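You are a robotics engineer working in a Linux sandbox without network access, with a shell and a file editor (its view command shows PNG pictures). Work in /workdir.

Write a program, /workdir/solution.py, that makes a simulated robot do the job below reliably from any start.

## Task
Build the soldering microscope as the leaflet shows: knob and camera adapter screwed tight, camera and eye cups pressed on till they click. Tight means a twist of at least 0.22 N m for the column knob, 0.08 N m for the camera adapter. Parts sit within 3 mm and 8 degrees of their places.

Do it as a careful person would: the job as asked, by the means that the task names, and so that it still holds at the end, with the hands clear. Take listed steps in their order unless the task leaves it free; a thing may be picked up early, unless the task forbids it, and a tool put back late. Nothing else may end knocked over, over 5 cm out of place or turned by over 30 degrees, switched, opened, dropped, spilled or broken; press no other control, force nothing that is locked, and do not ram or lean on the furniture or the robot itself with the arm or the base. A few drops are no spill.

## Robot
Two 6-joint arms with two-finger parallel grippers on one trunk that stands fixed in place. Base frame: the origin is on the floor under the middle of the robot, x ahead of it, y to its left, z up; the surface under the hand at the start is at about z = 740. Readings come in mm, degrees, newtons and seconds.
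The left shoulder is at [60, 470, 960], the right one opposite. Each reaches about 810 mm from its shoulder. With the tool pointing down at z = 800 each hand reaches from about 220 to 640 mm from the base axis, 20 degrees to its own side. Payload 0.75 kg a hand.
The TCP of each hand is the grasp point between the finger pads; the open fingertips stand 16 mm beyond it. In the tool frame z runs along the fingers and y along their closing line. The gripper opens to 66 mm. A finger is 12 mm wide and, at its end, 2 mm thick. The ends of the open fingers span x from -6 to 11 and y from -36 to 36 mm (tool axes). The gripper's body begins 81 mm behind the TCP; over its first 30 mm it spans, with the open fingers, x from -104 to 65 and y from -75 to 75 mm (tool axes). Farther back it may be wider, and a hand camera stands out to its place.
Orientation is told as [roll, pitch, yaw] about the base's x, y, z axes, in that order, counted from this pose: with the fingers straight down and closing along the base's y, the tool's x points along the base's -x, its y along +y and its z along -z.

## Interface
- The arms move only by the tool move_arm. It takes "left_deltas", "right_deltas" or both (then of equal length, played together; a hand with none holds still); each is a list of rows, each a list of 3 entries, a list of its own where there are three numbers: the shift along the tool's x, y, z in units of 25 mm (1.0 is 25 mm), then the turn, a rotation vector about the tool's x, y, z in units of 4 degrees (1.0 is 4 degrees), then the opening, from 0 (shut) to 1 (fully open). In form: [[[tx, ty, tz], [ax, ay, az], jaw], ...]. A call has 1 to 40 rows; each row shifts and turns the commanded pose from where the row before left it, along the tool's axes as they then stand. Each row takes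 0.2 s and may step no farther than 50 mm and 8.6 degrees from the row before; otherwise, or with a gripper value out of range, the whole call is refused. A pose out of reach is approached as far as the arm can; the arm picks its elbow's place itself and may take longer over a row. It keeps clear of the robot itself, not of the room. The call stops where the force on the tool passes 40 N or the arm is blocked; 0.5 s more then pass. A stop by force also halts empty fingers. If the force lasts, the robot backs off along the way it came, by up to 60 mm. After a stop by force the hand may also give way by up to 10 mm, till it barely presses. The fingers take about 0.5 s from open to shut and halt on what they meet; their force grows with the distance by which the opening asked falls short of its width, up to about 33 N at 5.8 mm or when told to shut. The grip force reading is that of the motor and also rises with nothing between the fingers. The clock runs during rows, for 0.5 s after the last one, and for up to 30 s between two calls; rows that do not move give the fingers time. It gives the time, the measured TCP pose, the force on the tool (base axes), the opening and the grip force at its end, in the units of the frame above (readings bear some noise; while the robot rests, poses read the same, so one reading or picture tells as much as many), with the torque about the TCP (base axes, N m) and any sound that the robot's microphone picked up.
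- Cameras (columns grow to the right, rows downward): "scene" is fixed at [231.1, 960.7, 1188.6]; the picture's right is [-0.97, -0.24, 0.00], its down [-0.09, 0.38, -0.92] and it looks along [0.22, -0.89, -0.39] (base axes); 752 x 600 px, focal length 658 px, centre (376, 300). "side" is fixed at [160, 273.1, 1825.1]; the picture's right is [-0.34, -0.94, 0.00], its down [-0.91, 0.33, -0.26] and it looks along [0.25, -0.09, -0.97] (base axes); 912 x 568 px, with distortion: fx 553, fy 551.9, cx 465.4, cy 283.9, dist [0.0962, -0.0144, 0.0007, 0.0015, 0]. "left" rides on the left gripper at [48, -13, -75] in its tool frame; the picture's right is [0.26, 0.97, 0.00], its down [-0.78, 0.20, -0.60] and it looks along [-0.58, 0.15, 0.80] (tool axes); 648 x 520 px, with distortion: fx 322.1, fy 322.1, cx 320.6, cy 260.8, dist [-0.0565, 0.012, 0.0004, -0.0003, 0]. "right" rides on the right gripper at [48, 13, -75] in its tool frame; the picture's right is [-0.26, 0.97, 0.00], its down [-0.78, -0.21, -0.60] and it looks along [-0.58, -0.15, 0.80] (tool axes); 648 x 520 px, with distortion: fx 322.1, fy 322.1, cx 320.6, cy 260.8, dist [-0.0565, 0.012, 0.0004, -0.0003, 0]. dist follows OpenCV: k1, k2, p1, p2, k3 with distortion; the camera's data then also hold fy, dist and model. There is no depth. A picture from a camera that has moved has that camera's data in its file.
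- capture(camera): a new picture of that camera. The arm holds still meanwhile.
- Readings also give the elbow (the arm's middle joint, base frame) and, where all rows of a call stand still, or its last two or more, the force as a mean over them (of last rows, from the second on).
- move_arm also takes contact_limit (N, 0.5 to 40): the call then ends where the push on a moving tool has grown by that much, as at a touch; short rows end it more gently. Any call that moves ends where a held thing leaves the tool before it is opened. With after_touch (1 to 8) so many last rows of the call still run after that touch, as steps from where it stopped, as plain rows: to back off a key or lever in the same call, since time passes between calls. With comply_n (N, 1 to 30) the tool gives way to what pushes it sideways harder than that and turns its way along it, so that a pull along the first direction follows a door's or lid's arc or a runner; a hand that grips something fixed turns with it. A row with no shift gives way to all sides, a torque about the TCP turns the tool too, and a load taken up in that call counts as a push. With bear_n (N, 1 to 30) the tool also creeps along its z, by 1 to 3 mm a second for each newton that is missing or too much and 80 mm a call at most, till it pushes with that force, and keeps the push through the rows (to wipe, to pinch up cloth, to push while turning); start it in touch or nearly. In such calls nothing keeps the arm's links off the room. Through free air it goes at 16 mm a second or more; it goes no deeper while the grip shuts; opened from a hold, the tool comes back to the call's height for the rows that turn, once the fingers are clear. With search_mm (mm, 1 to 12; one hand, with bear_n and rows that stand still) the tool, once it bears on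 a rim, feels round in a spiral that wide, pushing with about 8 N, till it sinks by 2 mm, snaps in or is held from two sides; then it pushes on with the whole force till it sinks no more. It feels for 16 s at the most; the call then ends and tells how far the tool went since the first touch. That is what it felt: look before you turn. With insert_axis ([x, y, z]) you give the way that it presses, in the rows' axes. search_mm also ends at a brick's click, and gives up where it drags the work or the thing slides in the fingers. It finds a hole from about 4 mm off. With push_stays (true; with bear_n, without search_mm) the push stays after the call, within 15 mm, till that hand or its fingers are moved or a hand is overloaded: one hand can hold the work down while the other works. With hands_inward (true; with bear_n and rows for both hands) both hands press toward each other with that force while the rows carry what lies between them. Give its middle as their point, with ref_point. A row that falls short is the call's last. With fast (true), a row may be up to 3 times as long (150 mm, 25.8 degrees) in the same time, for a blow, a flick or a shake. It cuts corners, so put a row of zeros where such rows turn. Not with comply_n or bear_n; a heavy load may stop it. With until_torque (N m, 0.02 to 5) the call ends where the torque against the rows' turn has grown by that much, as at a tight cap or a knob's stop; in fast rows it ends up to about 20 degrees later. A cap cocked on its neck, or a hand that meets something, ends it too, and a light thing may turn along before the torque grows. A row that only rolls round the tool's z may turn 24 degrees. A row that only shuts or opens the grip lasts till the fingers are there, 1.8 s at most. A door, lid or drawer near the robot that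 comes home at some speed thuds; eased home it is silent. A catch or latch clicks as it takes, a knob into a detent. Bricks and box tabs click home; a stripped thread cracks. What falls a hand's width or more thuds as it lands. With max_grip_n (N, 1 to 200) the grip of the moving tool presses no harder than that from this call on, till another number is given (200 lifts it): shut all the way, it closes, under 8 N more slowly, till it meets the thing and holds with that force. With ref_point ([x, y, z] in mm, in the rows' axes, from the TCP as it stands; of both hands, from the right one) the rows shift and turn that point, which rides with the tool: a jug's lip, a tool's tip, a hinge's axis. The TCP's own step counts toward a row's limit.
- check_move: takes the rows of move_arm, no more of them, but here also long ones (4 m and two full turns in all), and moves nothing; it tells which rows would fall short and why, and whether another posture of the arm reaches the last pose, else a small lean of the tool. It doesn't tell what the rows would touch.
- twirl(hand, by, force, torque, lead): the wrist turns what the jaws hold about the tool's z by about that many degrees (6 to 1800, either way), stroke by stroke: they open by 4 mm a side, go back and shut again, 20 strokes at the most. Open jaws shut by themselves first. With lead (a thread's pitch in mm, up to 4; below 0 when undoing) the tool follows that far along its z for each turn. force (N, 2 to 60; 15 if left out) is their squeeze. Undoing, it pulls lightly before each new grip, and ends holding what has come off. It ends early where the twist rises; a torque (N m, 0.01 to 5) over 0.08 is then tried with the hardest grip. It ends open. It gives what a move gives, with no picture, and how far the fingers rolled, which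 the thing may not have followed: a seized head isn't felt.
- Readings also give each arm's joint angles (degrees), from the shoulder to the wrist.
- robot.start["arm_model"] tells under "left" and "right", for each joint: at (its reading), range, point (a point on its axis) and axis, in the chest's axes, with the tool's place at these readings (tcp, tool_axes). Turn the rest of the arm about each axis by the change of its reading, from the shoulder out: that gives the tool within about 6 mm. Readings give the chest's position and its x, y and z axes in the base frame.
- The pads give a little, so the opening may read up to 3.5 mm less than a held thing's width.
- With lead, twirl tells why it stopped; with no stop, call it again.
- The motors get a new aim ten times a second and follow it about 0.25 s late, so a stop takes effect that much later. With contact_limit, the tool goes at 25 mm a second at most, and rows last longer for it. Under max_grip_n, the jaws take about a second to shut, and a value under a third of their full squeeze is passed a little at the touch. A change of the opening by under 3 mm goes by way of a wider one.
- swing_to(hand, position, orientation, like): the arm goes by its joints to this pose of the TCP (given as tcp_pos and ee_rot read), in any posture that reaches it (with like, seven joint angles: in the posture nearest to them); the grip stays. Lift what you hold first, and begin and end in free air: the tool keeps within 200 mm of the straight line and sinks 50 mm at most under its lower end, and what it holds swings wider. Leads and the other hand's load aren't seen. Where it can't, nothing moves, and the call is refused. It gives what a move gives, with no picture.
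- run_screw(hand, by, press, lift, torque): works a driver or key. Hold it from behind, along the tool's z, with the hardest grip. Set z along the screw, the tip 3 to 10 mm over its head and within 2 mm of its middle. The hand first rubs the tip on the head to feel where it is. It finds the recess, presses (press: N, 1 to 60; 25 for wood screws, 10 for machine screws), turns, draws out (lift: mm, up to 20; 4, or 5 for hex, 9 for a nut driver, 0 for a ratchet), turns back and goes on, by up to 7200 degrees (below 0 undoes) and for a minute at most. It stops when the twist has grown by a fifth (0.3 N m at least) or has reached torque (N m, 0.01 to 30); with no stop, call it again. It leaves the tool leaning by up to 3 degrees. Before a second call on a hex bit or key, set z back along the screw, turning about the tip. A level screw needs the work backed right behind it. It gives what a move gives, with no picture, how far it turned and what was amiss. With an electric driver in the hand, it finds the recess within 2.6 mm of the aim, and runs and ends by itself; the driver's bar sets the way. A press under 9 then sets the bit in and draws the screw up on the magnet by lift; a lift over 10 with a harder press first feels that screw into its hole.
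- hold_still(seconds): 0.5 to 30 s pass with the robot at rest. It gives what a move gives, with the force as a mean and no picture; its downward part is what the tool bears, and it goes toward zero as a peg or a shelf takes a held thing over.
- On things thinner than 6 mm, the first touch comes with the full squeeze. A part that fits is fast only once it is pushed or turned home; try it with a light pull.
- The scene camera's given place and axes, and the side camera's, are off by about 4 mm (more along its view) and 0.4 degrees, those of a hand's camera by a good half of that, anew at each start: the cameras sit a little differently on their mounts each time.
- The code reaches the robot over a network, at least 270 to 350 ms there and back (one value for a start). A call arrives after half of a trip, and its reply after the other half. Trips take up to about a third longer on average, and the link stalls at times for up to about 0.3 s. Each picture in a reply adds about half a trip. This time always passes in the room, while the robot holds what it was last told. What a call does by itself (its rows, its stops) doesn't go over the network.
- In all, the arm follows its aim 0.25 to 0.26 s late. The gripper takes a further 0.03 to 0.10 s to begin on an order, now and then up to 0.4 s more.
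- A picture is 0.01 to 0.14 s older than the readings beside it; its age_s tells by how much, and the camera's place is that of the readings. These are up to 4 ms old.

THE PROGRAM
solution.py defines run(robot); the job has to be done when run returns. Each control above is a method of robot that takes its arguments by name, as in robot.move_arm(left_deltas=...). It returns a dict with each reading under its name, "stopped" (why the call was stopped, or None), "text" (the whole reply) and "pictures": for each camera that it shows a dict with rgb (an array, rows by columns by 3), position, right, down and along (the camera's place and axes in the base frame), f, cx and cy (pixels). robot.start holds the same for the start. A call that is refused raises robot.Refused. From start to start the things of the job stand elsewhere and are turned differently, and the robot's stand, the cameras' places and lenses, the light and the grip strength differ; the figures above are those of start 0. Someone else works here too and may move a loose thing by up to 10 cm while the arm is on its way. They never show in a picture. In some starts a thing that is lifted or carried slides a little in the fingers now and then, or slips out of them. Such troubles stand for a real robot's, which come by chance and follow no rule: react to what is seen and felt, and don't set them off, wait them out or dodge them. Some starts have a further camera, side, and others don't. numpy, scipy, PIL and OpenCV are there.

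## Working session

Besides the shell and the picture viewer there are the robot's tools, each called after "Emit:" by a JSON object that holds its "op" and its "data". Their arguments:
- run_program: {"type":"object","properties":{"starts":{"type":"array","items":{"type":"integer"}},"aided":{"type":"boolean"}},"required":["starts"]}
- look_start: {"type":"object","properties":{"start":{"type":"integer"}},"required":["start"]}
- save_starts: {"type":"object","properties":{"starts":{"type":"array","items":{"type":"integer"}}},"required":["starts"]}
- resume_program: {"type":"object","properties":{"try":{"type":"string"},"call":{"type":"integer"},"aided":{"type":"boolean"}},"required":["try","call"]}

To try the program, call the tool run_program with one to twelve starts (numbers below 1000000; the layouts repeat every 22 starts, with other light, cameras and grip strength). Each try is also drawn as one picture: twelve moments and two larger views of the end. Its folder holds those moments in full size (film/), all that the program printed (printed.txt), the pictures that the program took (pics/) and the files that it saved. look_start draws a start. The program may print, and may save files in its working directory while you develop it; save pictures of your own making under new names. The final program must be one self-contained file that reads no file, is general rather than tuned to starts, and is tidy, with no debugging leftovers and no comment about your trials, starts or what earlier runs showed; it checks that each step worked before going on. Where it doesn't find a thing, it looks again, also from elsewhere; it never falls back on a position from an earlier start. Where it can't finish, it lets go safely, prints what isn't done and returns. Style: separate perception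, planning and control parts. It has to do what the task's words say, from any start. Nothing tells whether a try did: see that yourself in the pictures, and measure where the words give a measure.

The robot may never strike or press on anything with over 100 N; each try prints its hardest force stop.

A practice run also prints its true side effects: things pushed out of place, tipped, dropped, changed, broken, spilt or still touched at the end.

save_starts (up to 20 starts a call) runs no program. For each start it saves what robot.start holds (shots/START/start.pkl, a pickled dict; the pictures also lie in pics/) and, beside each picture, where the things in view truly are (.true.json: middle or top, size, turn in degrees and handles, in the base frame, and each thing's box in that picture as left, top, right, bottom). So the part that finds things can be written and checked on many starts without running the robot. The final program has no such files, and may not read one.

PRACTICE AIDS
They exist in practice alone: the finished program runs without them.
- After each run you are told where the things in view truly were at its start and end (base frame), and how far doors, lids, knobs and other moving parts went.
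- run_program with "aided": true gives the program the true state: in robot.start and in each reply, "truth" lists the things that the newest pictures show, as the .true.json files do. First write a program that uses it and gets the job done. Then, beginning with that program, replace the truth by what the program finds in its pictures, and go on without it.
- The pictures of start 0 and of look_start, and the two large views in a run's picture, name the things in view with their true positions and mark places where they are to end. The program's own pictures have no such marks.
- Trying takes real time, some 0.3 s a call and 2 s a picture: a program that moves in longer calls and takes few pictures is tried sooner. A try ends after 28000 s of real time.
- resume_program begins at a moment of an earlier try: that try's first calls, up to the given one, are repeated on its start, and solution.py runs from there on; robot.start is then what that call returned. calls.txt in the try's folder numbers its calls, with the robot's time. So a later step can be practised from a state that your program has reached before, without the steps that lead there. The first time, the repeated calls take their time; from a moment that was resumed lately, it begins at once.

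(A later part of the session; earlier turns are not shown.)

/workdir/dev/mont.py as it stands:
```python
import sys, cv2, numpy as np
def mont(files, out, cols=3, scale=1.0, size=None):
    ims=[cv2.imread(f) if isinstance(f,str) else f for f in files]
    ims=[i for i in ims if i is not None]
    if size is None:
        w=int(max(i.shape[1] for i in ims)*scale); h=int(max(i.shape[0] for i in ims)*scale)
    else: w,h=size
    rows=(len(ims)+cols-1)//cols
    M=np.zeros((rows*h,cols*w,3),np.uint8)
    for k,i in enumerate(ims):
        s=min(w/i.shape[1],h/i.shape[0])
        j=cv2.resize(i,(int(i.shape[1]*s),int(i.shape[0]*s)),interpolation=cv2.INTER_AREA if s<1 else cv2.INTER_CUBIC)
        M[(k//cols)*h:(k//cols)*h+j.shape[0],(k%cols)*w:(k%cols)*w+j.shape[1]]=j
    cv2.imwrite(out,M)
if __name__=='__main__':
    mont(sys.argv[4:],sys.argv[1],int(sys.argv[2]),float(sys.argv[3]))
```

View /workdir/view/a.png

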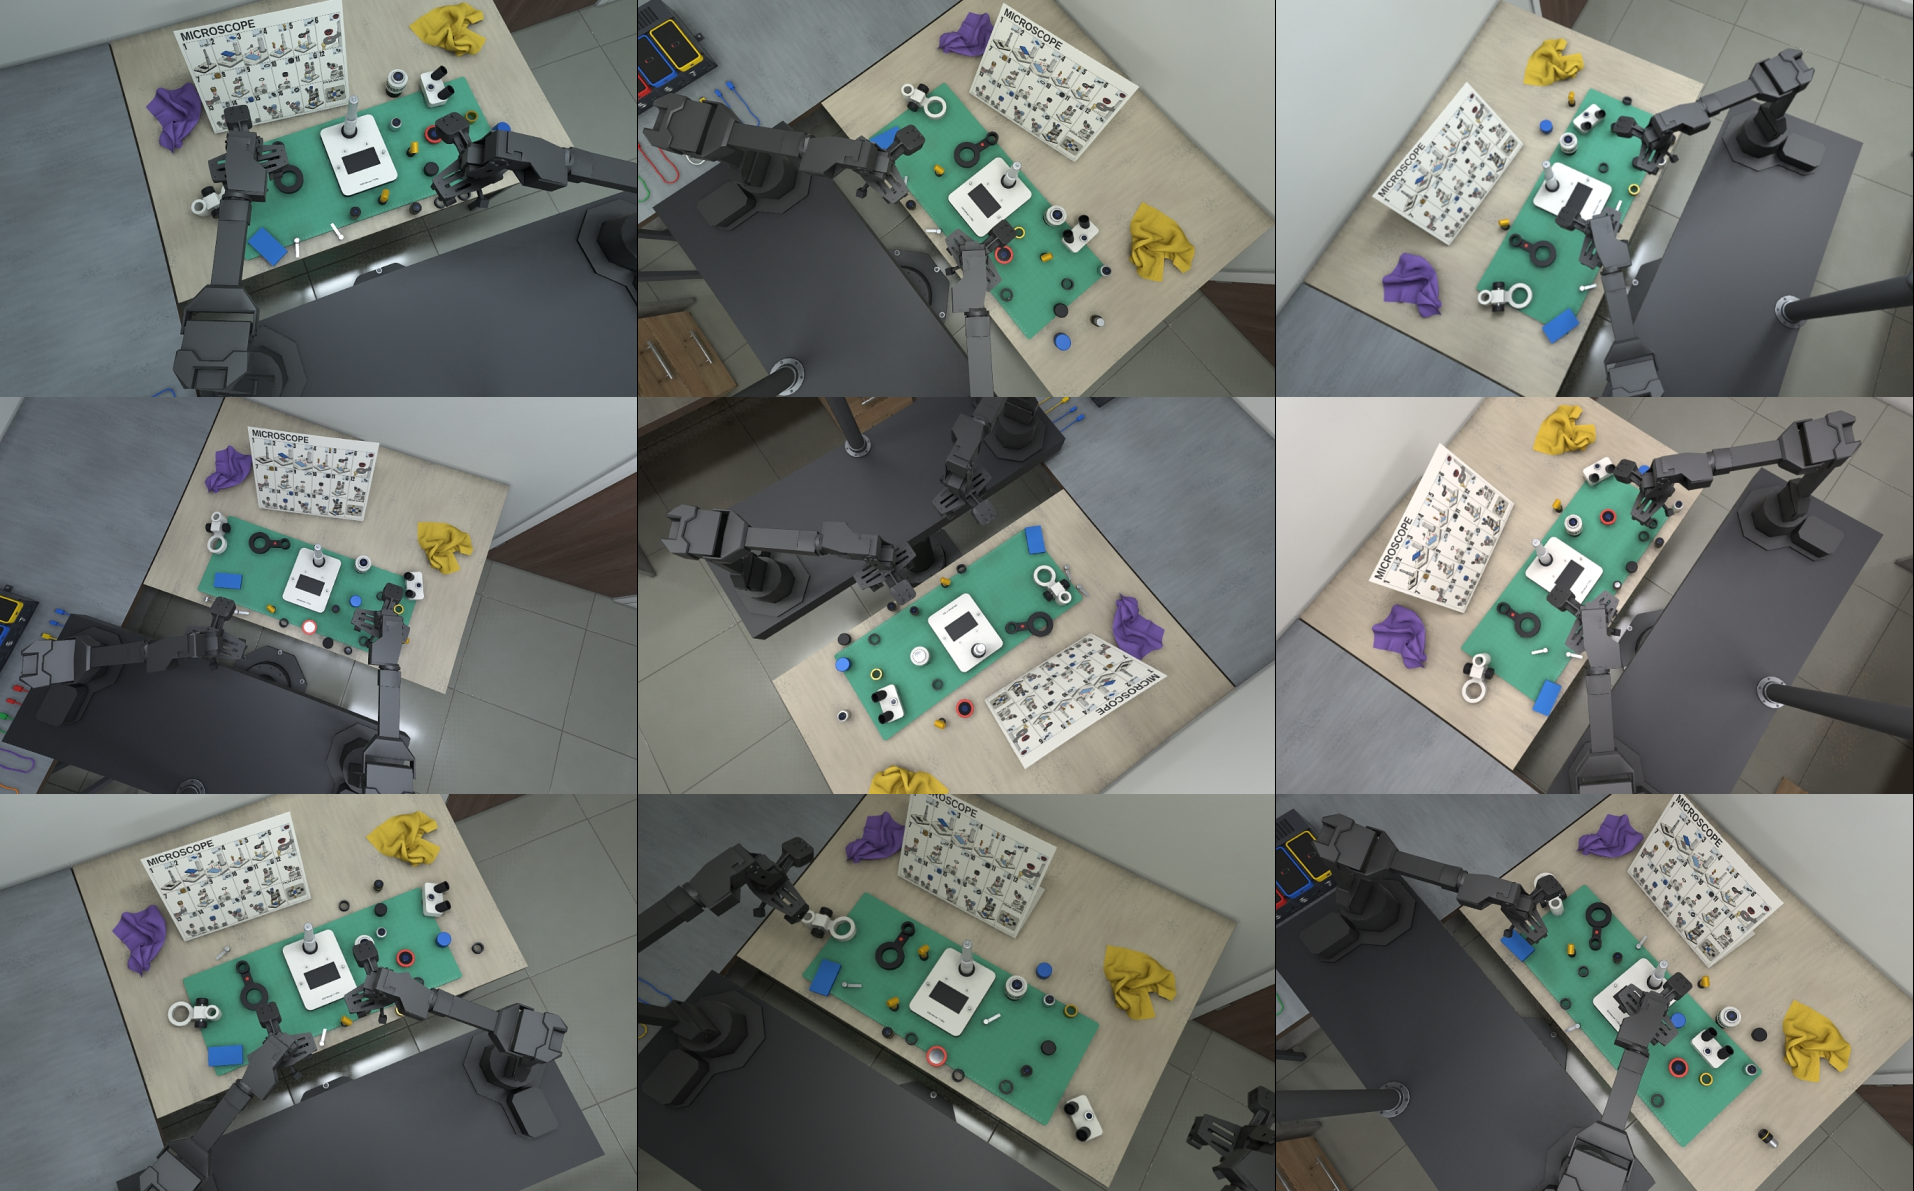

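```bash
cd /workdir; python3 - <<'E'
import json,glob,collections,pickle,numpy as np
A=collections.defaultdict(list)
for s in range(24):
    th={}
    for c in ['scene','side','left','right']:
        d=json.load(open(f'/workdir/shots/{s}/pics/000_{c}.true.json'))
        for t in d['things']: th[(t['name'],tuple(t['centre']))]=t
    for k,t in th.items(): A[k[0]].append((s,t))
for n,l in A.items():
    print(n, l[0][1]['size'], [k for k in l[0][1] if k not in('name','centre','size','yaw','tilt','foot_top_z','box')])
    print('   ',' | '.join(f"{s}:{int(t['centre'][0])},{int(t['centre'][1])},{int(t['foot_top_z'][0])} y{int(t['yaw'])}"+(f" T{t['tilt']}" if t['tilt'] else '') for s,t in l))
for s in range(24):
    S=pickle.load(open(f'shots/{s}/start.pkl','rb'))
    print(s,S['left_tcp_pos'],S['right_tcp_pos'],S['chest position'],[ (c,p['rgb'].shape[:2],p['f'],np.round(p['position']).tolist() if c in('scene','side') else '') for c,p in S['pictures'].items()])
E
```

```text
blue stage plate [100.0, 56.0, 9.0] []
    0:357,371,749 y28 | 1:387,394,749 y170 | 2:370,323,749 y-119 | 3:463,192,749 y105 | 4:397,331,749 y-27 | 5:332,407,740 y100 T12 | 6:388,246,749 y72 | 7:321,376,749 y12 | 8:310,164,749 y-85 | 9:326,212,749 y4 | 10:381,314,749 y-174 | 11:334,195,749 y138 | 12:314,388,749 y153 | 13:328,231,749 y-63 | 14:418,389,749 y178 | 15:366,391,749 y-104 | 16:469,419,749 y-118 | 17:390,341,740 y127 T9 | 18:334,172,749 y86 | 19:304,210,749 y-66 | 20:350,343,749 y-173 | 21:385,197,740 y-103 T13 | 22:357,371,749 y28 | 23:387,394,749 y170
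stage clip [16.0, 54.0, 17.0] []
    0:332,176,740 y105 T6 | 0:326,295,749 y-107 | 1:341,242,739 y132 T10 | 1:320,67,734 y-128 T20 | 2:346,186,749 y-50 | 2:373,-89,749 y4 | 3:372,223,737 y-85 T90 | 3:367,100,740 y13 | 4:558,355,740 y71 | 4:637,356,740 y101 | 5:336,250,749 y-68 | 5:437,302,749 y135 | 6:328,-41,740 y54 T6 | 6:692,148,740 y-160 | 7:340,297,749 y29 | 7:463,-96,749 y60 | 8:271,-152,735 y-108 T19 | 8:612,-85,749 y104 | 9:264,284,740 y-28 | 9:350,125,749 y161 | 10:616,170,749 y-18 | 10:358,121,749 y77 | 11:396,318,740 y144 | 11:303,-17,749 y27 | 12:550,459,740 y115 | 12:594,201,740 y2 | 13:386,118,749 y-75 | 13:274,4,740 y161 | 14:371,261,749 y105 | 14:353,197,749 y-74 | 15:331,21,749 y-80 | 15:336,223,740 y151 T8 | 16:408,67,749 y73 | 16:362,333,740 y20 | 17:356,131,749 y-177 | 17:310,275,740 y18 | 18:379,341,740 y-144 | 18:314,-68,749 y-176 | 19:387,63,749 y92 | 19:322,-48,749 y-140 | 20:684,318,737 y93 T90 | 20:318,208,740 y-4 | 21:459,11,749 y-120 | 21:532,258,749 y12 | 22:332,176,740 y105 T6 | 22:326,295,749 y-107 | 23:341,242,739 y132 T10 | 23:320,67,734 y-128 T20
yellow spot lamp [35.0, 26.0, 66.0] []
    0:375,21,749 y-38 | 0:478,-109,749 y167 | 1:451,201,749 y-71 | 1:532,-209,749 y165 | 2:675,124,740 y-134 | 2:692,-379,740 y-73 | 3:417,-9,749 y-113 | 3:475,-501,749 y95 | 4:351,-20,749 y41 | 4:715,-286,740 y-142 | 5:679,-138,740 y83 | 5:454,-307,749 y-74 | 6:381,-274,749 y154 | 6:342,-121,749 y-140 | 7:527,169,749 y-10 | 7:354,158,749 y-21 | 8:421,30,749 y-135 | 8:663,-310,740 y-118 | 9:398,308,749 y99 | 9:494,109,749 y-42 | 10:481,163,749 y-164 | 10:420,-243,749 y1 | 11:657,-111,735 y-84 T95 | 11:304,-299,749 y-99 | 12:269,-87,749 y56 | 12:381,-167,749 y157 | 13:411,32,749 y166 | 13:320,-199,749 y-65 | 14:446,156,749 y172 | 14:568,181,749 y10 | 15:442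,219,749 y-141 | 15:426,-255,749 y110 | 16:784,450,735 y83 T95 | 16:696,-395,729 y-148 T82 | 17:406,231,749 y30 | 17:608,-324,749 y-93 | 18:392,58,749 y23 | 18:538,27,749 y97 | 19:586,24,749 y72 | 19:388,-509,749 y-44 | 20:415,241,749 y87 | 20:351,73,749 y132 | 21:369,74,740 y-105 | 21:513,-313,749 y21 | 22:375,21,749 y-38 | 22:478,-109,749 y167 | 23:451,201,749 y-71 | 23:532,-209,749 y165
ring light [84.0, 158.0, 24.0] []
    0:560,255,749 y-90 | 1:594,189,749 y-96 | 2:560,155,749 y-90 | 3:655,96,749 y-163 | 4:629,128,749 y153 | 5:560,255,749 y-90 | 6:560,105,749 y-90 | 7:510,255,749 y-90 | 8:542,47,749 y133 | 9:510,205,749 y-90 | 10:560,255,749 y-90 | 11:585,80,749 y-170 | 12:460,205,749 y-90 | 13:510,105,749 y-90 | 14:560,255,749 y-90 | 15:560,255,749 y-90 | 16:610,255,749 y-90 | 17:560,155,749 y-90 | 18:510,105,749 y-90 | 19:510,105,749 y-90 | 20:560,255,749 y-90 | 21:610,105,749 y-90 | 22:560,255,749 y-90 | 23:594,189,749 y-96
red guard lens [56.0, 56.0, 19.0] []
    0:508,-192,749 y-90 | 1:442,-126,749 y-37 | 2:334,-471,737 y69 T16 | 3:402,-163,749 y-32 | 4:723,-199,740 y22 | 5:513,-208,749 y-104 | 6:457,-368,749 y-31 | 7:294,-20,749 y125 | 8:430,-443,749 y54 | 9:559,-418,736 y-107 T19 | 10:594,-193,749 y23 | 11:450,-432,749 y81 | 12:347,-377,749 y-58 | 13:717,-356,740 y169 | 14:346,-372,735 y46 T16 | 15:453,-158,749 y75 | 16:558,-192,749 y-90 | 17:522,-250,749 y-39 | 18:377,-533,736 y135 T12 | 19:511,-250,749 y114 | 20:508,-192,749 y-90 | 21:540,-505,749 y-164 | 22:508,-192,749 y-90 | 23:442,-126,749 y-37
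brass spacer sleeve [36.0, 34.0, 22.0] []
    0:522,-314,749 y173 | 1:521,-104,749 y127 | 2:351,-167,749 y67 | 3:579,-454,749 y-110 | 4:474,-372,749 y2 | 5:397,-404,740 y155 | 6:315,-293,740 y-88 | 7:596,-272,749 y-123 | 8:467,-517,749 y7 | 9:460,-354,749 y106 | 10:315,-325,740 y-178 | 11:308,-502,749 y-88 | 12:423,-354,749 y120 | 13:280,-471,737 y122 T22 | 14:592,-329,749 y-126 | 15:364,-280,749 y-84 | 16:365,-174,740 y-80 | 17:432,-353,749 y106 | 18:277,-173,738 y-23 T19 | 19:321,-433,749 y-138 | 20:373,-51,749 y1 | 21:626,-386,749 y-25 | 22:522,-314,749 y173 | 23:521,-104,749 y127
focus arm [88.0, 154.0, 44.0] []
    0:528,455,739 y8 T6 | 1:560,421,749 y23 | 2:558,321,749 y-60 | 3:621,296,733 y-75 T15 | 4:563,275,749 y-90 | 5:552,479,739 y-159 T5 | 6:539,288,749 y158 | 7:459,459,739 y16 T6 | 8:499,233,739 y163 T4 | 9:588,420,740 y176 T5 | 10:591,419,749 y42 | 11:495,285,739 y-8 T7 | 12:463,325,749 y-90 | 13:457,278,749 y-162 | 14:586,451,737 y-87 T13 | 15:610,453,736 y62 T9 | 16:620,461,739 y170 T5 | 17:593,361,738 y153 T6 | 18:542,301,749 y158 | 19:461,291,749 y-173 | 20:523,435,749 y161 | 21:655,262,749 y-52 | 22:528,455,739 y8 T6 | 23:560,421,749 y23
black column washer [38.0, 36.0, 4.0] []
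    0:372,-222,756 y-90 | 1:372,-222,756 y-90 | 2:372,-322,756 y-90 | 3:422,-372,756 y-90 | 4:372,-322,756 y-90 | 5:372,-222,756 y-90 | 6:372,-372,756 y-90 | 7:322,-222,756 y-90 | 8:322,-472,756 y-90 | 9:322,-272,756 y-90 | 10:372,-222,756 y-90 | 11:322,-372,756 y-90 | 12:272,-272,756 y-90 | 13:322,-372,756 y-90 | 14:372,-222,756 y-90 | 15:372,-222,756 y-90 | 16:422,-222,756 y-90 | 17:372,-322,756 y-90 | 18:322,-372,756 y-90 | 19:322,-372,756 y-90 | 20:372,-222,756 y-90 | 21:422,-372,756 y-90 | 22:372,-222,756 y-90 | 23:372,-222,756 y-90
zoom body [58.0, 58.0, 78.0] []
    0:693,-143,740 y-169 | 1:632,-133,749 y178 | 2:615,-210,749 y-90 | 3:688,-271,749 y141 | 4:510,-223,749 y120 | 5:585,-106,749 y55 | 6:532,-259,749 y7 | 7:565,-110,749 y-90 | 8:635,-431,740 y-103 | 9:598,-149,749 y-90 | 10:689,-87,739 y4 T11 | 11:687,-311,730 y93 T90 | 12:308,-171,749 y165 | 13:401,-296,749 y-134 | 14:510,-349,749 y-45 | 15:611,-139,749 y-177 | 16:696,-135,749 y-124 | 17:762,-324,740 y-91 | 18:582,-283,749 y-176 | 19:687,-349,740 y-121 | 20:590,-139,749 y108 | 21:747,-238,740 y-2 | 22:693,-143,740 y-169 | 23:632,-133,749 y178
prism head [104.0, 73.0, 64.0] []
    0:642,-252,749 y-5 | 1:658,-218,749 y-177 | 2:595,-332,749 y-110 | 3:679,-474,749 y-158 | 4:573,-387,749 y-13 | 5:626,-324,749 y-115 | 6:596,-533,732 y-22 T14 | 7:353,-424,740 y-127 | 8:541,-462,749 y89 | 9:558,-276,749 y-124 | 10:610,-324,749 y-50 | 11:563,-410,749 y-90 | 12:518,-331,749 y-89 | 13:571,-502,749 y-2 | 14:635,-222,749 y-16 | 15:579,-331,749 y174 | 16:671,-251,749 y22 | 17:501,-531,740 y71 | 18:560,-478,749 y101 | 19:542,-367,749 y50 | 20:560,-324,749 y-111 | 21:598,-273,749 y107 | 22:642,-252,749 y-5 | 23:658,-217,749 y-177
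eyepiece [30.0, 30.0, 49.0] []
    0:360,113,749 y1 | 0:317,-50,740 y-147 | 1:315,172,740 y-10 | 1:531,-439,740 y-8 T180 | 2:312,-385,740 y-170 | 2:503,-338,749 y-176 | 3:370,-326,740 y-39 | 3:498,-233,749 y-73 | 4:374,-160,749 y161 | 4:317,-214,740 y-107 | 5:315,-227,740 y2 | 5:349,-19,749 y171 | 6:706,-384,740 y176 | 6:352,-189,749 y-13 | 7:278,127,740 y170 | 7:383,-246,749 y139 | 8:514,-80,749 y-166 | 8:486,-739,734 y-175 T90 | 9:381,-318,749 y83 | 9:277,51,740 y-50 | 10:690,-204,740 y-3 | 10:313,-58,740 y-168 | 11:400,-294,749 y-30 | 11:488,27,749 y-47 | 12:417,-298,749 y92 | 12:277,44,749 y59 | 13:643,-285,740 y95 | 13:293,-568,740 y4 | 14:311,-117,740 y-141 | 14:522,-204,749 y47 | 15:315,-352,740 y-57 | 15:391,-83,749 y99 | 16:535,-95,749 y-155 | 16:473,-202,749 y-143 | 17:694,-246,740 y-86 | 17:658,-420,749 y-13 | 18:262,-331,740 y164 | 18:429,-288,749 y-37 | 19:358,-238,749 y-149 | 19:333,-302,749 y-17 | 20:463,-95,749 y1 | 20:314,-149,740 y-97 | 21:486,102,749 y170 | 21:427,-136,749 y20 | 22:360,113,749 y1 | 22:317,-50,740 y-147 | 23:315,172,740 y-10 | 23:531,-439,740 y-8 T180
column knob [40.0, 40.0, 24.0] []
    0:411,-140,749 y-156 | 1:467,-352,749 y-9 | 2:380,-262,749 y-47 | 3:372,-248,739 y-80 T16 | 4:316,-402,740 y-114 | 5:345,-104,749 y96 | 6:631,-361,749 y-16 | 7:472,-268,749 y-97 | 8:678,-528,740 y-28 | 9:309,-204,749 y42 | 10:509,-378,740 y-78 | 11:427,-521,739 y-87 T21 | 12:314,-479,740 y-97 | 13:576,-301,749 y-109 | 14:461,-247,749 y18 | 15:463,-353,749 y21 | 16:555,-262,749 y131 | 17:515,-366,749 y-7 | 18:494,-330,749 y-167 | 19:443,-451,749 y2 | 20:422,-373,737 y30 T20 | 21:700,-370,749 y-33 | 22:411,-140,749 y-156 | 23:467,-352,749 y-8
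camera adapter [32.0, 32.0, 38.0] []
    0:574,-96,749 y-129 | 1:644,-348,749 y149 | 2:312,-299,740 y10 | 3:440,-442,749 y-107 | 4:522,-521,740 y116 | 5:334,-379,740 y-127 | 6:558,-330,749 y37 | 7:589,-206,749 y-142 | 8:580,-578,749 y-167 | 9:402,-494,740 y-167 | 10:469,-308,749 y-89 | 11:639,-499,736 y-87 T90 | 12:447,-448,736 y-178 T90 | 13:493,-366,749 y2 | 14:436,-168,749 y69 | 15:701,-282,740 y-96 | 16:544,-390,733 y-178 T90 | 17:363,-540,740 y126 | 18:261,-447,740 y122 | 19:435,-364,749 y103 | 20:762,-306,740 y-12 | 21:779,-303,740 y-109 | 22:574,-96,749 y-129 | 23:644,-348,749 y149
0 [458.1, 333.9, 1018.9] [282.4, -57.3, 1063.7] [0.0, -0.0, 960.0] [('scene', (600, 752), 658.4, [231.0, 961.0, 1189.0]), ('right', (520, 648), 322.1, ''), ('left', (520, 648), 322.1, ''), ('side', (568, 912), 553.0, [160.0, 273.0, 1825.0])]
1 [303.2, 183.3, 1084.6] [342.8, -78.3, 973.4] [-0.1, -0.2, 959.8] [('scene', (600, 752), 663.9, [393.0, -886.0, 1252.0]), ('right', (520, 648), 322.1, ''), ('left', (520, 648), 322.1, ''), ('side', (568, 912), 519.6, [320.0, -75.0, 1891.0])]
2 [336.4, 108.6, 1044.1] [313.2, -164.3, 1057.8] [-0.0, 0.0, 960.0] [('scene', (600, 752), 695.7, [125.0, -922.0, 1214.0]), ('right', (520, 648), 322.1, ''), ('left', (520, 648), 322.1, ''), ('side', (568, 912), 640.5, [230.0, 335.0, 2171.0])]
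3 [287.9, 28.1, 1054.1] [456.8, -355.4, 1006.4] [0.1, -0.0, 960.0] [('scene', (600, 752), 727.5, [170.0, 783.0, 1226.0]), ('right', (520, 648), 322.1, ''), ('left', (520, 648), 322.1, ''), ('side', (568, 912), 433.5, [381.0, -235.0, 1900.0])]
4 [270.0, 105.2, 1059.9] [317.7, -154.7, 1028.7] [0.0, 0.1, 960.0] [('scene', (600, 752), 824.2, [284.0, 1126.0, 1449.0]), ('right', (520, 648), 322.1, ''), ('left', (520, 648), 322.1, ''), ('side', (568, 912), 482.7, [612.0, -128.0, 1891.0])]
5 [319.0, 153.4, 1052.7] [370.1, -193.3, 1017.1] [-0.1, 0.0, 960.0] [('scene', (600, 752), 610.1, [355.0, -894.0, 1183.0]), ('right', (520, 648), 322.1, ''), ('left', (520, 648), 322.1, ''), ('side', (568, 912), 488.3, [268.0, 199.0, 1901.0])]
6 [280.5, 70.9, 1050.8] [309.8, -169.8, 1103.2] [-0.1, -0.3, 960.1] [('scene', (600, 752), 824.2, [-127.0, -1308.0, 1189.0]), ('right', (520, 648), 322.1, ''), ('left', (520, 648), 322.1, ''), ('side', (568, 912), 710.7, [150.0, 24.0, 2236.0])]
7 [377.3, 402.0, 1063.6] [398.0, -600.8, 1024.4] [-0.1, 0.2, 960.2] [('scene', (600, 752), 759.3, [78.0, 938.0, 1195.0]), ('right', (520, 648), 322.1, ''), ('left', (520, 648), 322.1, ''), ('side', (568, 912), 621.9, [183.0, -171.0, 1949.0])]
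8 [340.9, 92.9, 974.6] [397.0, -290.2, 997.0] [0.0, -0.1, 959.9] [('scene', (600, 752), 635.4, [-84.0, -1036.0, 1335.0]), ('right', (520, 648), 322.1, ''), ('left', (520, 648), 322.1, ''), ('side', (568, 912), 567.5, [218.0, -340.0, 1941.0])]
9 [361.3, 210.2, 1034.2] [324.6, -138.4, 1042.4] [0.0, -0.0, 960.0] [('scene', (600, 752), 698.8, [138.0, 928.0, 1151.0]), ('right', (520, 648), 322.1, ''), ('left', (520, 648), 322.1, ''), ('side', (568, 912), 410.8, [496.0, -185.0, 1908.0])]
10 [371.9, 191.0, 1011.1] [319.6, -150.9, 1021.3] [-0.1, 0.1, 960.1] [('scene', (600, 752), 824.2, [66.0, -1187.0, 1240.0]), ('right', (520, 648), 322.1, ''), ('left', (520, 648), 322.1, ''), ('side', (568, 912), 485.4, [230.0, -168.0, 1846.0])]
11 [341.3, 92.2, 1025.6] [351.6, -226.5, 1054.3] [0.1, 0.1, 960.0] [('scene', (600, 752), 758.9, [189.0, 862.0, 1080.0]), ('right', (520, 648), 322.1, ''), ('left', (520, 648), 322.1, ''), ('side', (568, 912), 748.7, [112.0, -105.0, 2237.0])]
12 [367.1, 199.5, 1027.1] [333.8, -114.1, 1021.9] [0.0, -0.0, 960.2] [('scene', (600, 752), 760.4, [124.0, 873.0, 1303.0]), ('right', (520, 648), 322.1, ''), ('left', (520, 648), 322.1, ''), ('side', (568, 912), 470.0, [366.0, 147.0, 1913.0])]
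13 [342.9, 82.3, 974.0] [308.6, -173.0, 1089.3] [-0.1, -0.0, 960.0] [('scene', (600, 752), 619.9, [-26.0, -950.0, 1075.0]), ('right', (520, 648), 322.1, ''), ('left', (520, 648), 322.1, ''), ('side', (568, 912), 607.6, [624.0, -93.0, 1868.0])]
14 [347.3, 232.7, 1047.8] [280.7, -66.1, 1043.7] [0.0, -0.2, 959.9] [('scene', (600, 752), 615.2, [499.0, -850.0, 1299.0]), ('right', (520, 648), 322.1, ''), ('left', (520, 648), 322.1, ''), ('side', (568, 912), 453.6, [450.0, -319.0, 1833.0])]
15 [373.6, 185.3, 975.6] [331.3, -121.6, 1022.9] [0.1, -0.0, 960.0] [('scene', (600, 752), 808.0, [349.0, -950.0, 1247.0]), ('right', (520, 648), 322.1, ''), ('left', (520, 648), 322.1, ''), ('side', (568, 912), 497.6, [310.0, -241.0, 1942.0])]
16 [364.9, 203.3, 1023.6] [317.6, -154.6, 1065.3] [-0.1, -0.1, 960.1] [('scene', (600, 752), 701.8, [265.0, 996.0, 1096.0]), ('right', (520, 648), 322.1, ''), ('left', (520, 648), 322.1, ''), ('side', (568, 912), 435.7, [356.0, 239.0, 1894.0])]
17 [324.3, 140.1, 1024.4] [315.8, -158.0, 1027.4] [-0.1, -0.0, 960.2] [('scene', (600, 752), 599.5, [556.0, 871.0, 1328.0]), ('right', (520, 648), 322.1, ''), ('left', (520, 648), 322.1, ''), ('side', (568, 912), 739.8, [31.0, -360.0, 2203.0])]
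18 [340.6, 92.9, 974.3] [397.8, -194.8, 995.8] [-0.1, 0.1, 960.0] [('scene', (600, 752), 670.1, [281.0, 821.0, 1261.0]), ('right', (520, 648), 322.1, ''), ('left', (520, 648), 322.1, ''), ('side', (568, 912), 568.9, [86.0, 171.0, 1832.0])]
19 [349.9, 37.5, 973.4] [400.2, -326.3, 1025.5] [0.1, 0.1, 960.2] [('scene', (600, 752), 824.2, [62.0, -1007.0, 1084.0]), ('right', (520, 648), 322.1, ''), ('left', (520, 648), 322.1, ''), ('side', (568, 912), 611.0, [478.0, -143.0, 1920.0])]
20 [312.8, 165.4, 1061.3] [332.8, -117.5, 1028.6] [0.0, 0.0, 960.1] [('scene', (600, 752), 775.7, [65.0, 898.0, 1242.0]), ('right', (520, 648), 322.1, ''), ('left', (520, 648), 322.1, ''), ('side', (568, 912), 568.9, [749.0, 105.0, 1862.0])]
21 [392.1, 141.6, 975.1] [270.5, -101.1, 1061.5] [0.1, 0.2, 960.0] [('scene', (600, 752), 824.2, [-447.0, -1929.0, 1684.0]), ('right', (520, 648), 322.1, ''), ('left', (520, 648), 322.1, ''), ('side', (568, 912), 748.7, [195.0, -197.0, 2185.0])]
22 [359.4, 213.9, 1059.2] [336.5, -104.6, 1033.6] [-0.1, -0.2, 959.9] [('scene', (600, 752), 644.4, [291.0, 959.0, 1230.0]), ('right', (520, 648), 322.1, ''), ('left', (520, 648), 322.1, ''), ('side', (568, 912), 748.7, [91.0, 185.0, 2187.0])]
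23 [374.3, 185.3, 1016.9] [284.1, -45.7, 1047.8] [0.1, 0.2, 960.1] [('scene', (600, 752), 653.8, [419.0, -877.0, 1280.0]), ('right', (520, 648), 322.1, ''), ('left', (520, 648), 322.1, ''), ('side', (568, 912), 467.8, [338.0, -150.0, 1882.0])]
```

```bash
cd /workdir; cat > dev/geo.py <<'E'
import numpy as np, cv2, json, pickle
def cam_ray(c,uv):
    K=np.array([[c['f'],0,c['cx']],[0,c.get('fy',c['f']),c['cy']],[0,0,1.]])
    d=np.array(c.get('dist',[0]*5),float)
    n=cv2.undistortPoints(np.array(uv,float).reshape(-1,1,2),K,d).reshape(-1,2)
    R=np.array([c['right'],c['down'],c['along']],float).T
    r=np.c_[n,np.ones(len(n))]@R.T
    return np.array(c['position'],float), r
def onplane(c,uv,z):
    o,r=cam_ray(c,uv); return o+r*((z-o[2])/r[:,2:3])
def tri(cs,uvs):
    A=np.zeros((3,3));b=np.zeros(3)
    for c,uv in zip(cs,uvs):
        o,r=cam_ray(c,uv); r=r[0]/np.linalg.norm(r[0]); P=np.eye(3)-np.outer(r,r); A+=P;b+=P@o
    return np.linalg.solve(A,b)
E
python3 - <<'E'
import sys; sys.path.insert(0,'/workdir/dev')
from geo import *
S=pickle.load(open('/workdir/shots/0/start.pkl','rb'))['pictures']
print(onplane(S['side'],[(305,190),(497,152)],741))
print(onplane(S['scene'],[(65,430),(243,303)],741))
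print(tri([S['side'],S['scene']],[(489,-2),(152,140)]))
print('col top',tri([S['side'],S['scene']],[(505,143),(284,190)]))
print(onplane(S['side'],[(460,180),(535,162),(571,262),(492,282)],770))
E
```

```text
[[744.74701464 423.21658892 741.        ]
 [692.49703077  10.04368489 741.        ]]
[[745.02584692 412.02267229 741.        ]
 [699.11980955  11.43211396 741.        ]]
[ 846.13161336  -14.18038562 1004.43091396]
col top [600.9202508   41.5809498  950.14854267]
[[644.32594186 111.64111006 770.        ]
 [629.61685033 -49.41830138 770.        ]
 [401.40248887 -36.51313369 770.        ]
 [415.53606672 125.71402263 770.        ]]
```

```bash
cd /workdir; cat > solution.py <<'E'
import numpy as np, os, sys, time
from scipy.spatial.transform import Rotation as Rot
R0=np.diag([-1.,1,-1])
def pose(r,h):
    R=Rot.from_euler('xyz',r[h+'_ee_rot'],degrees=True).as_matrix()@R0
    return np.array(r[h+'_tcp_pos'],float),R
def rows_to(p,R,p1,R1,jaw,step=40,ang=7):
    rv=Rot.from_matrix(R.T@R1).as_rotvec()
    n=int(max(1,np.ceil(np.linalg.norm(p1-p)/step),np.ceil(np.degrees(np.linalg.norm(rv))/ang)))
    rows=[];Rk=R
    for k in range(n):
        rows.append([list(Rk.T@(p1-p)/n/25),list(np.degrees(rv)/n/4),jaw])
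        Rk=Rk@Rot.from_rotvec(rv/n).as_matrix()
    return rows
def run(robot):
    print(os.getcwd(), os.listdir('.'), os.path.exists('/workdir/dev'), sys.version, os.cpu_count())
    print([a for a in dir(robot) if not a.startswith('_')])
    r=robot.start
    print(r.get('truth'))
    bl=np.array([745,418,741.]);br=np.array([696,11,741.]);tr=np.array([846,-14,1004.])
    u=br-bl; v=tr-br; n=np.cross(u,v); n/=np.linalg.norm(n)
    if n[0]>0:n=-n
    Ct=np.array([[0.26,0.97,0],[-0.78,0.2,-0.6],[-0.58,0.15,0.8]]).T
    U,_,Vt=np.linalg.svd(Ct);Ct=U@Vt
    al=-n; dn=v/np.linalg.norm(v); dn-=al*(dn@al); dn/=np.linalg.norm(dn); rt=np.cross(dn,al)
    Cw=np.array([rt,dn,al]).T
    R1=Cw@Ct.T
    for b,aa in ((0.72,(0.17,0.5,0.83)),(0.45,(0.83,0.5,0.17)),(0.2,(0.17,0.5,0.83))):
      for a in aa:
        c=bl+u*a+v*b+n*155
        p1=c-R1@np.array([48,-13,-75.])
        p,R=pose(r,'left')
        t=time.time()
        r=robot.move_arm(left_deltas=rows_to(p,R,p1,R1,1.0))
        print('aim',p1.round(1),r['left_tcp_pos'],r['left_ee_rot'],r['stopped'],list(r['pictures']),time.time()-t)
        t=time.time()
        q=robot.capture(camera='left')
        print(time.time()-t,q.keys())
    print(r['text']); print(q['text'])
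E
```

```text
(no output)
```

Emit:
{"op": "run_program", "data": {"starts": [0], "aided": true}}

```text
start 0: the program ran to its end; ended at 15 s after 18 calls; force stops 0; side effects: none; picture: runs/003_start0/film.png
truly, at the start (base frame, mm): blue stage plate middle [357.0, 371.0, 753.0], turned 28.0 degrees; stage clip middle [332.0, 176.0, 751.0], turned 105.0 degrees; stage clip middle [326.0, 295.0, 757.0], turned -107.0 degrees; yellow spot lamp middle [375.0, 21.0, 782.0], turned -38.0 degrees; yellow spot lamp middle [478.0, -109.0, 782.0], turned 167.0 degrees; ring light middle [560.0, 255.0, 761.0], turned -90.0 degrees; red guard lens middle [508.0, -192.0, 758.0], turned -90.0 degrees; brass spacer sleeve middle [522.0, -314.0, 760.0], turned 173.0 degrees; focus arm middle [528.0, 455.0, 770.0], turned 8.0 degrees; black column washer middle [372.0, -222.0, 758.0], turned -90.0 degrees; zoom body middle [693.0, -143.0, 779.0], turned -169.0 degrees; prism head middle [642.0, -252.0, 781.0], turned -5.0 degrees; eyepiece middle [360.0, 113.0, 773.0], turned 1.0 degrees; eyepiece middle [317.0, -50.0, 764.0], turned -147.0 degrees; column knob middle [411.0, -140.0, 761.0], turned -156.0 degrees; camera adapter middle [574.0, -96.0, 768.0], turned -129.0 degrees
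truly, at the end (base frame, mm): blue stage plate middle [357.0, 371.0, 753.0], turned 28.0 degrees; stage clip middle [332.0, 176.0, 751.0], turned 105.0 degrees; stage clip middle [326.0, 295.0, 757.0], turned -107.0 degrees; yellow spot lamp middle [375.0, 21.0, 782.0], turned -38.0 degrees; yellow spot lamp middle [478.0, -109.0, 782.0], turned 167.0 degrees; ring light middle [560.0, 255.0, 761.0], turned -90.0 degrees; red guard lens middle [508.0, -192.0, 758.0], turned -90.0 degrees; brass spacer sleeve middle [522.0, -314.0, 760.0], turned 173.0 degrees; focus arm middle [528.0, 455.0, 770.0], turned 8.0 degrees; black column washer middle [372.0, -222.0, 758.0], turned -90.0 degrees; zoom body middle [693.0, -143.0, 779.0], turned -169.0 degrees; prism head middle [642.0, -252.0, 781.0], turned -5.0 degrees; eyepiece middle [360.0, 113.0, 773.0], turned 1.0 degrees; eyepiece middle [317.0, -50.0, 764.0], turned -147.0 degrees; column knob middle [411.0, -140.0, 761.0], turned -156.0 degrees; camera adapter middle [574.0, -96.0, 768.0], turned -129.0 degrees
 -129.0, 'tilt': 0, 'foot_top_z': [749.0, 787.0]}]
aim [786.2 338.3 958.6] [655.3, 334.1, 984.7] [3.2, -13.2, -13.7] None [] 1.8547732830047607
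1.745560646057129 dict_keys(['stopped', 'text', 'taken', 'truth', 'pictures'])
aim [770.  204.  958.6] [656.1, 334.0, 979.1] [3.3, -12.8, -14.0] None [] 1.1619527339935303
1.5976977348327637 dict_keys(['stopped', 'text', 'taken', 'truth', 'pictures'])
aim [753.9  69.7 958.6] [656.3, 334.1, 980.8] [3.3, -13.1, -13.9] None [] 1.2339141368865967
1.7380616664886475 dict_keys(['stopped', 'text', 'taken', 'truth', 'pictures'])
aim [713.4  76.4 887.6] [658.4, 321.8, 971.0] [3.3, -13.5, -14.6] None [] 1.132432460784912
1.5563316345214844 dict_keys(['stopped', 'text', 'taken', 'truth', 'pictures'])
aim [729.5 210.7 887.6] [660.0, 317.0, 953.4] [3.6, -12.6, -15.2] None [] 1.172022819519043
1.7339787483215332 dict_keys(['stopped', 'text', 'taken', 'truth', 'pictures'])
aim [745.7 345.1 887.6] [667.0, 315.9, 959.1] [3.9, -15.0, -15.8] None [] 1.247441291809082
1.6981775760650635 dict_keys(['stopped', 'text', 'taken', 'truth', 'pictures'])
aim [708.2 351.3 821.8] [708.2, 353.1, 825.9] [7.6, -22.2, -24.0] None [] 1.6198139190673828
2.0565948486328125 dict_keys(['stopped', 'text', 'taken', 'truth', 'pictures'])
aim [692.  217.  821.8] [693.2, 224.0, 824.5] [7.5, -22.4, -24.4] None [] 1.5808265209197998
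1.672269344329834 dict_keys(['stopped', 'text', 'taken', 'truth', 'pictures'])
aim [675.9  82.7 821.8] [689.5, 217.6, 816.1] [7.6, -22.2, -24.2] None [] 1.217968463897705
1.667388916015625 dict_keys(['stopped', 'text', 'taken', 'truth', 'pictures'])
t: 14.9
left_tcp_pos: [689.5, 217.6, 816.1]
left_ee_rot: [7.6, -22.2, -24.2]
left_wrist_force: [6.7, -3.2, -0.4]
left_wrist_torque: [0.0, 0.09, -0.05]
left_opening: 66.0
left_gripper_force: 0.1
left_joint angles: [24.0, 70.7, 0.0, 20.0, -8.2, 67.3, 3.0]
left_elbow: [335.7, 347.1, 1004.4]
left hand out of reach, approached as far as the arm can: row 1 (row 1: joint 2 at its end (1 is at the shoulder); short by 25.0 mm and 0.0 degrees)
right_tcp_pos: [282.4, -57.2, 1063.7]
right_ee_rot: [-1.1, 0.6, -0.2]
right_wrist_force: [-0.7, -0.3, 0.2]
right_wrist_torque: [-0.02, -0.02, 0.03]
right_opening: 65.9
right_gripper_force: 0.1
right_joint angles: [61.7, 24.5, 0.0, 54.9, 0.1, 101.9, 61.8]
right_elbow: [142.4, -313.5, 1206.8]
left joints allow a turn about the tool's z of: [170.0, -170.0]
chest position: [0.0, -0.0, 960.0]
chest axes: [[1.0, 0.0, 0.0], [0.0, 1.0, 0.0], [0.0, 0.0, 1.0]]
taken
```

```bash
cd /workdir; ls runs/003_start0 runs/003_start0/*/; head -c 5000 runs/003_start0/printed.txt; cat runs/003_start0/calls.txt | head; cat runs/003_start0/pics/*009*json | head -c 1500
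```

```text
runs/003_start0:
calls.txt
film
film.png
pics
printed.txt
solution.py

runs/003_start0/film/:
00_0s.png
01_0s.png
02_5s.png
03_5s.png
04_5s.png
05_5s.png
06_11s.png
07_11s.png
08_11s.png
09_11s.png
10_15s.png
11_15s.png

runs/003_start0/pics/:
000_left.json
000_left.png
000_right.json
000_right.png
000_scene.json
000_scene.png
000_side.json
000_side.png
002_left.json
002_left.png
004_left.json
004_left.png
006_left.json
006_left.png
009_left.json
009_left.png
011_left.json
011_left.png
013_left.json
013_left.png
016_left.json
016_left.png
018_left.json
018_left.png
020_left.json
020_left.png
/workdir/runs/003_start0 ['.link', 'solution.py', 'printed.txt', 'pics'] True 3.13.15 (main, Aug  5 2026, 12:25:43) [GCC 15.3.0] 2
['Refused', 'start']
[{'name': 'blue stage plate', 'centre': [357.0, 371.0, 753.0], 'size': [100.0, 56.0, 9.0], 'yaw': 28.0, 'tilt': 0, 'foot_top_z': [749.0, 758.0]}, {'name': 'stage clip', 'centre': [332.0, 176.0, 751.0], 'size': [16.0, 54.0, 17.0], 'yaw': 105.0, 'tilt': 6, 'foot_top_z': [740.0, 763.0]}, {'name': 'stage clip', 'centre': [326.0, 295.0, 757.0], 'size': [16.0, 54.0, 17.0], 'yaw': -107.0, 'tilt': 0, 'foot_top_z': [749.0, 766.0]}, {'name': 'yellow spot lamp', 'centre': [375.0, 21.0, 782.0], 'size': [35.0, 26.0, 66.0], 'yaw': -38.0, 'tilt': 0, 'foot_top_z': [749.0, 815.0]}, {'name': 'yellow spot lamp', 'centre': [478.0, -109.0, 782.0], 'size': [35.0, 26.0, 66.0], 'yaw': 167.0, 'tilt': 0, 'foot_top_z': [749.0, 815.0]}, {'name': 'ring light', 'centre': [560.0, 255.0, 761.0], 'size': [84.0, 158.0, 24.0], 'yaw': -90.0, 'tilt': 0, 'foot_top_z': [749.0, 773.0]}, {'name': 'red guard lens', 'centre': [508.0, -192.0, 758.0], 'size': [56.0, 56.0, 19.0], 'yaw': -90.0, 'tilt': 0, 'foot_top_z': [749.0, 768.0]}, {'name': 'brass spacer sleeve',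 'centre': [522.0, -314.0, 760.0], 'size': [36.0, 34.0, 22.0], 'yaw': 173.0, 'tilt': 0, 'foot_top_z': [749.0, 771.0]}, {'name': 'focus arm', 'centre': [528.0, 455.0, 770.0], 'size': [88.0, 154.0, 44.0], 'yaw': 8.0, 'tilt': 6, 'foot_top_z': [739.0, 800.0]}, {'name': 'black column washer', 'centre': [372.0, -222.0, 758.0], 'size': [38.0, 36.0, 4.0], 'yaw': -90.0, 'tilt': 0, 'foot_top_z': [756.0, 760.0]}, {'name': 'zoom body', 'centre': [693.0, -143.0, 779.0], 'size': [58.0, 58.0, 78.0], 'yaw': -169.0, 'tilt': 0, 'foot_top_z': [740.0, 818.0]}, {'name': 'prism head', 'centre': [642.0, -252.0, 781.0], 'size': [104.0, 73.0, 64.0], 'yaw': -5.0, 'tilt': 0, 'foot_top_z': [749.0, 813.0]}, {'name': 'eyepiece', 'centre': [360.0, 113.0, 773.0], 'size': [30.0, 30.0, 49.0], 'yaw': 1.0, 'tilt': 0, 'foot_top_z': [749.0, 798.0]}, {'name': 'eyepiece', 'centre': [317.0, -50.0, 764.0], 'size': [30.0, 30.0, 49.0], 'yaw': -147.0, 'tilt': 0, 'foot_top_z': [740.0, 789.0]}, {'name': 'column knob', 'centre': [411.0, -140.0, 761.0], 'size': [40.0, 40.0, 24.0], 'yaw': -156.0, 'tilt': 0, 'foot_top_z': [749.0, 773.0]}, {'name': 'camera adapter', 'centre': [574.0, -96.0, 768.0], 'size': [32.0, 32.0, 38.0], 'yaw': -129.0, 'tilt': 0, 'foot_top_z': [749.0, 787.0]}]
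aim [786.2 338.3 958.6] [655.3, 334.1, 984.7] [3.2, -13.2, -13.7] None [] 1.8547732830047607
1.745560646057129 dict_keys(['stopped', 'text', 'taken', 'truth', 'pictures'])
aim [770.  204.  958.6] [656.1, 334.0, 979.1] [3.3, -12.8, -14.0] None [] 1.1619527339935303
1.5976977348327637 dict_keys(['stopped', 'text', 'taken', 'truth', 'pictures'])
aim [753.9  69.7 958.6] [656.3, 334.1, 980.8] [3.3, -13.1, -13.9] None [] 1.2339141368865967
1.7380616664886475 dict_keys(['stopped', 'text', 'taken', 'truth', 'pictures'])
aim [713.4  76.4 887.6] [658.4, 321.8, 971.0] [3.3, -13.5, -14.6] None [] 1.132432460784912
1.5563316345214844 dict_keys(['stopped', 'text', 'taken', 'truth', 'pictures'])
aim [729.5 210.7 887.6] [660.0, 317.0, 953.4] [3.6, -12.6, -15.2] None [] 1.172022819519043
1.7339787483215332 dict_keys(['stopped', 'text', 'taken', 'truth', 'pictures'])
aim [745.7 345.1 887.6] [667.0, 315.9, 959.1] [3.9, -15.0, -15.8] None [] 1.247441291809082
1.6981775760650635 dict_keys(['stopped', 'text', 'taken', 'truth', 'pictures'])
aim [708.2 351.3 821.8] [708.2, 353.1, 825.9] [7.6, -22.2, -24.0] None [] 1.6198139190673828
2.0565948486328125 dict_keys(['stopped', 'text', 'taken', 'truth', 'pictures'])
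aim [692.  217.  821.8] [693.2, 224.0, 824.5] [7.5, -22.4, -24.4] None [] 1.5808265209197998
1.672269344329834 dict_keys(['stopped', 'text', 'taken', 'truth', 'pictures'])
aim [675.9  82.7 821.8] [689.5, 217.6, 816.1] [7.6, -22.2, -24.2] None [] 1.217968463897705
1.667388916015625 dict_keys(['stopped', 'text', 'taken', 'truth', 'pictures'])
t: 14.9
left_tcp_pos: [689.5, 217.6, 816.1]
left_ee_rot: [7.6, -22.2, -24.2]
left_wrist_force: [6.7, -3.2, -0.4]
left_wrist_torque: [0.0, 0.09, -0.05]
left_opening: 66.0
left_gripper_force: 0.1
left_joint angles: [24.0, 70.7, 0.0, 20.0, -8.2, 67.3, 3.0]
left_elbow: [335.7, 347.1, 1004.4]
left hand out of reach, approached as far as the arm can: row 1 (row 1: joint 2 at its end (1 is at the shoulder); short by 25.0 mm and 0.0 degrees)
right_tcp_pos: [282.4, -57.2, 1063.7]
right_ee_rot: [-1.1, 0.6, -0.2]
right_wrist_force: [-0.7, -0.3, 0.2]
right_wrist_torque: [-0.02, -0.02, 0.03]
right_opening: 65.9
right_gripper_force: 0.1
right_joint angles: [61.7, 24.5, 0.0, 54.9, 0.1, 101.9, 61.8]
right_elbow: [142.4, -313.5, 1206.8]
left joints allow a turn about the tool's z of: [170.0, -170.0]
chest position: [0.0, -0.0, 960.0]
chest axes: [[1.0, 0.0, 0.0], [0.0, 1.0, 0.0], [0.0, 0.0, 1.0]]
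taken
1 2.0 s move_arm
2 2.2 s capture
3 3.4 s move_arm
4 3.7 s capture
5 4.8 s move_arm
6 5.1 s capture
7 6.2 s move_arm
8 6.5 s capture
9 7.7 s move_arm
10 7.9 s capture
{"position": [592.4, 322.2, 1031.0], "right": [-0.0101, 0.9999, -0.0037], "down": [0.64, 0.0093, 0.7682], "along": [0.7682, 0.0053, -0.6401], "f": 322.1, "cx": 320.6, "cy": 260.8, "fy": 322.1, "dist": [-0.0565, 0.012, 0.0004, -0.0003, 0], "model": "radial", "age_s": 0.103}
```

View /workdir/runs/003_start0/film.png

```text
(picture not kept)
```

```bash
cd /workdir; python3 - <<'E'
import cv2,sys
sys.path.insert(0,'dev')
from mont import mont
ims=[cv2.rotate(cv2.imread(f'runs/003_start0/pics/{k:03d}_left.png'),cv2.ROTATE_180) for k in (2,13,16,20)]
mont(ims,'view/a.png',2,1.4)
E
```

```text
(no output)
```

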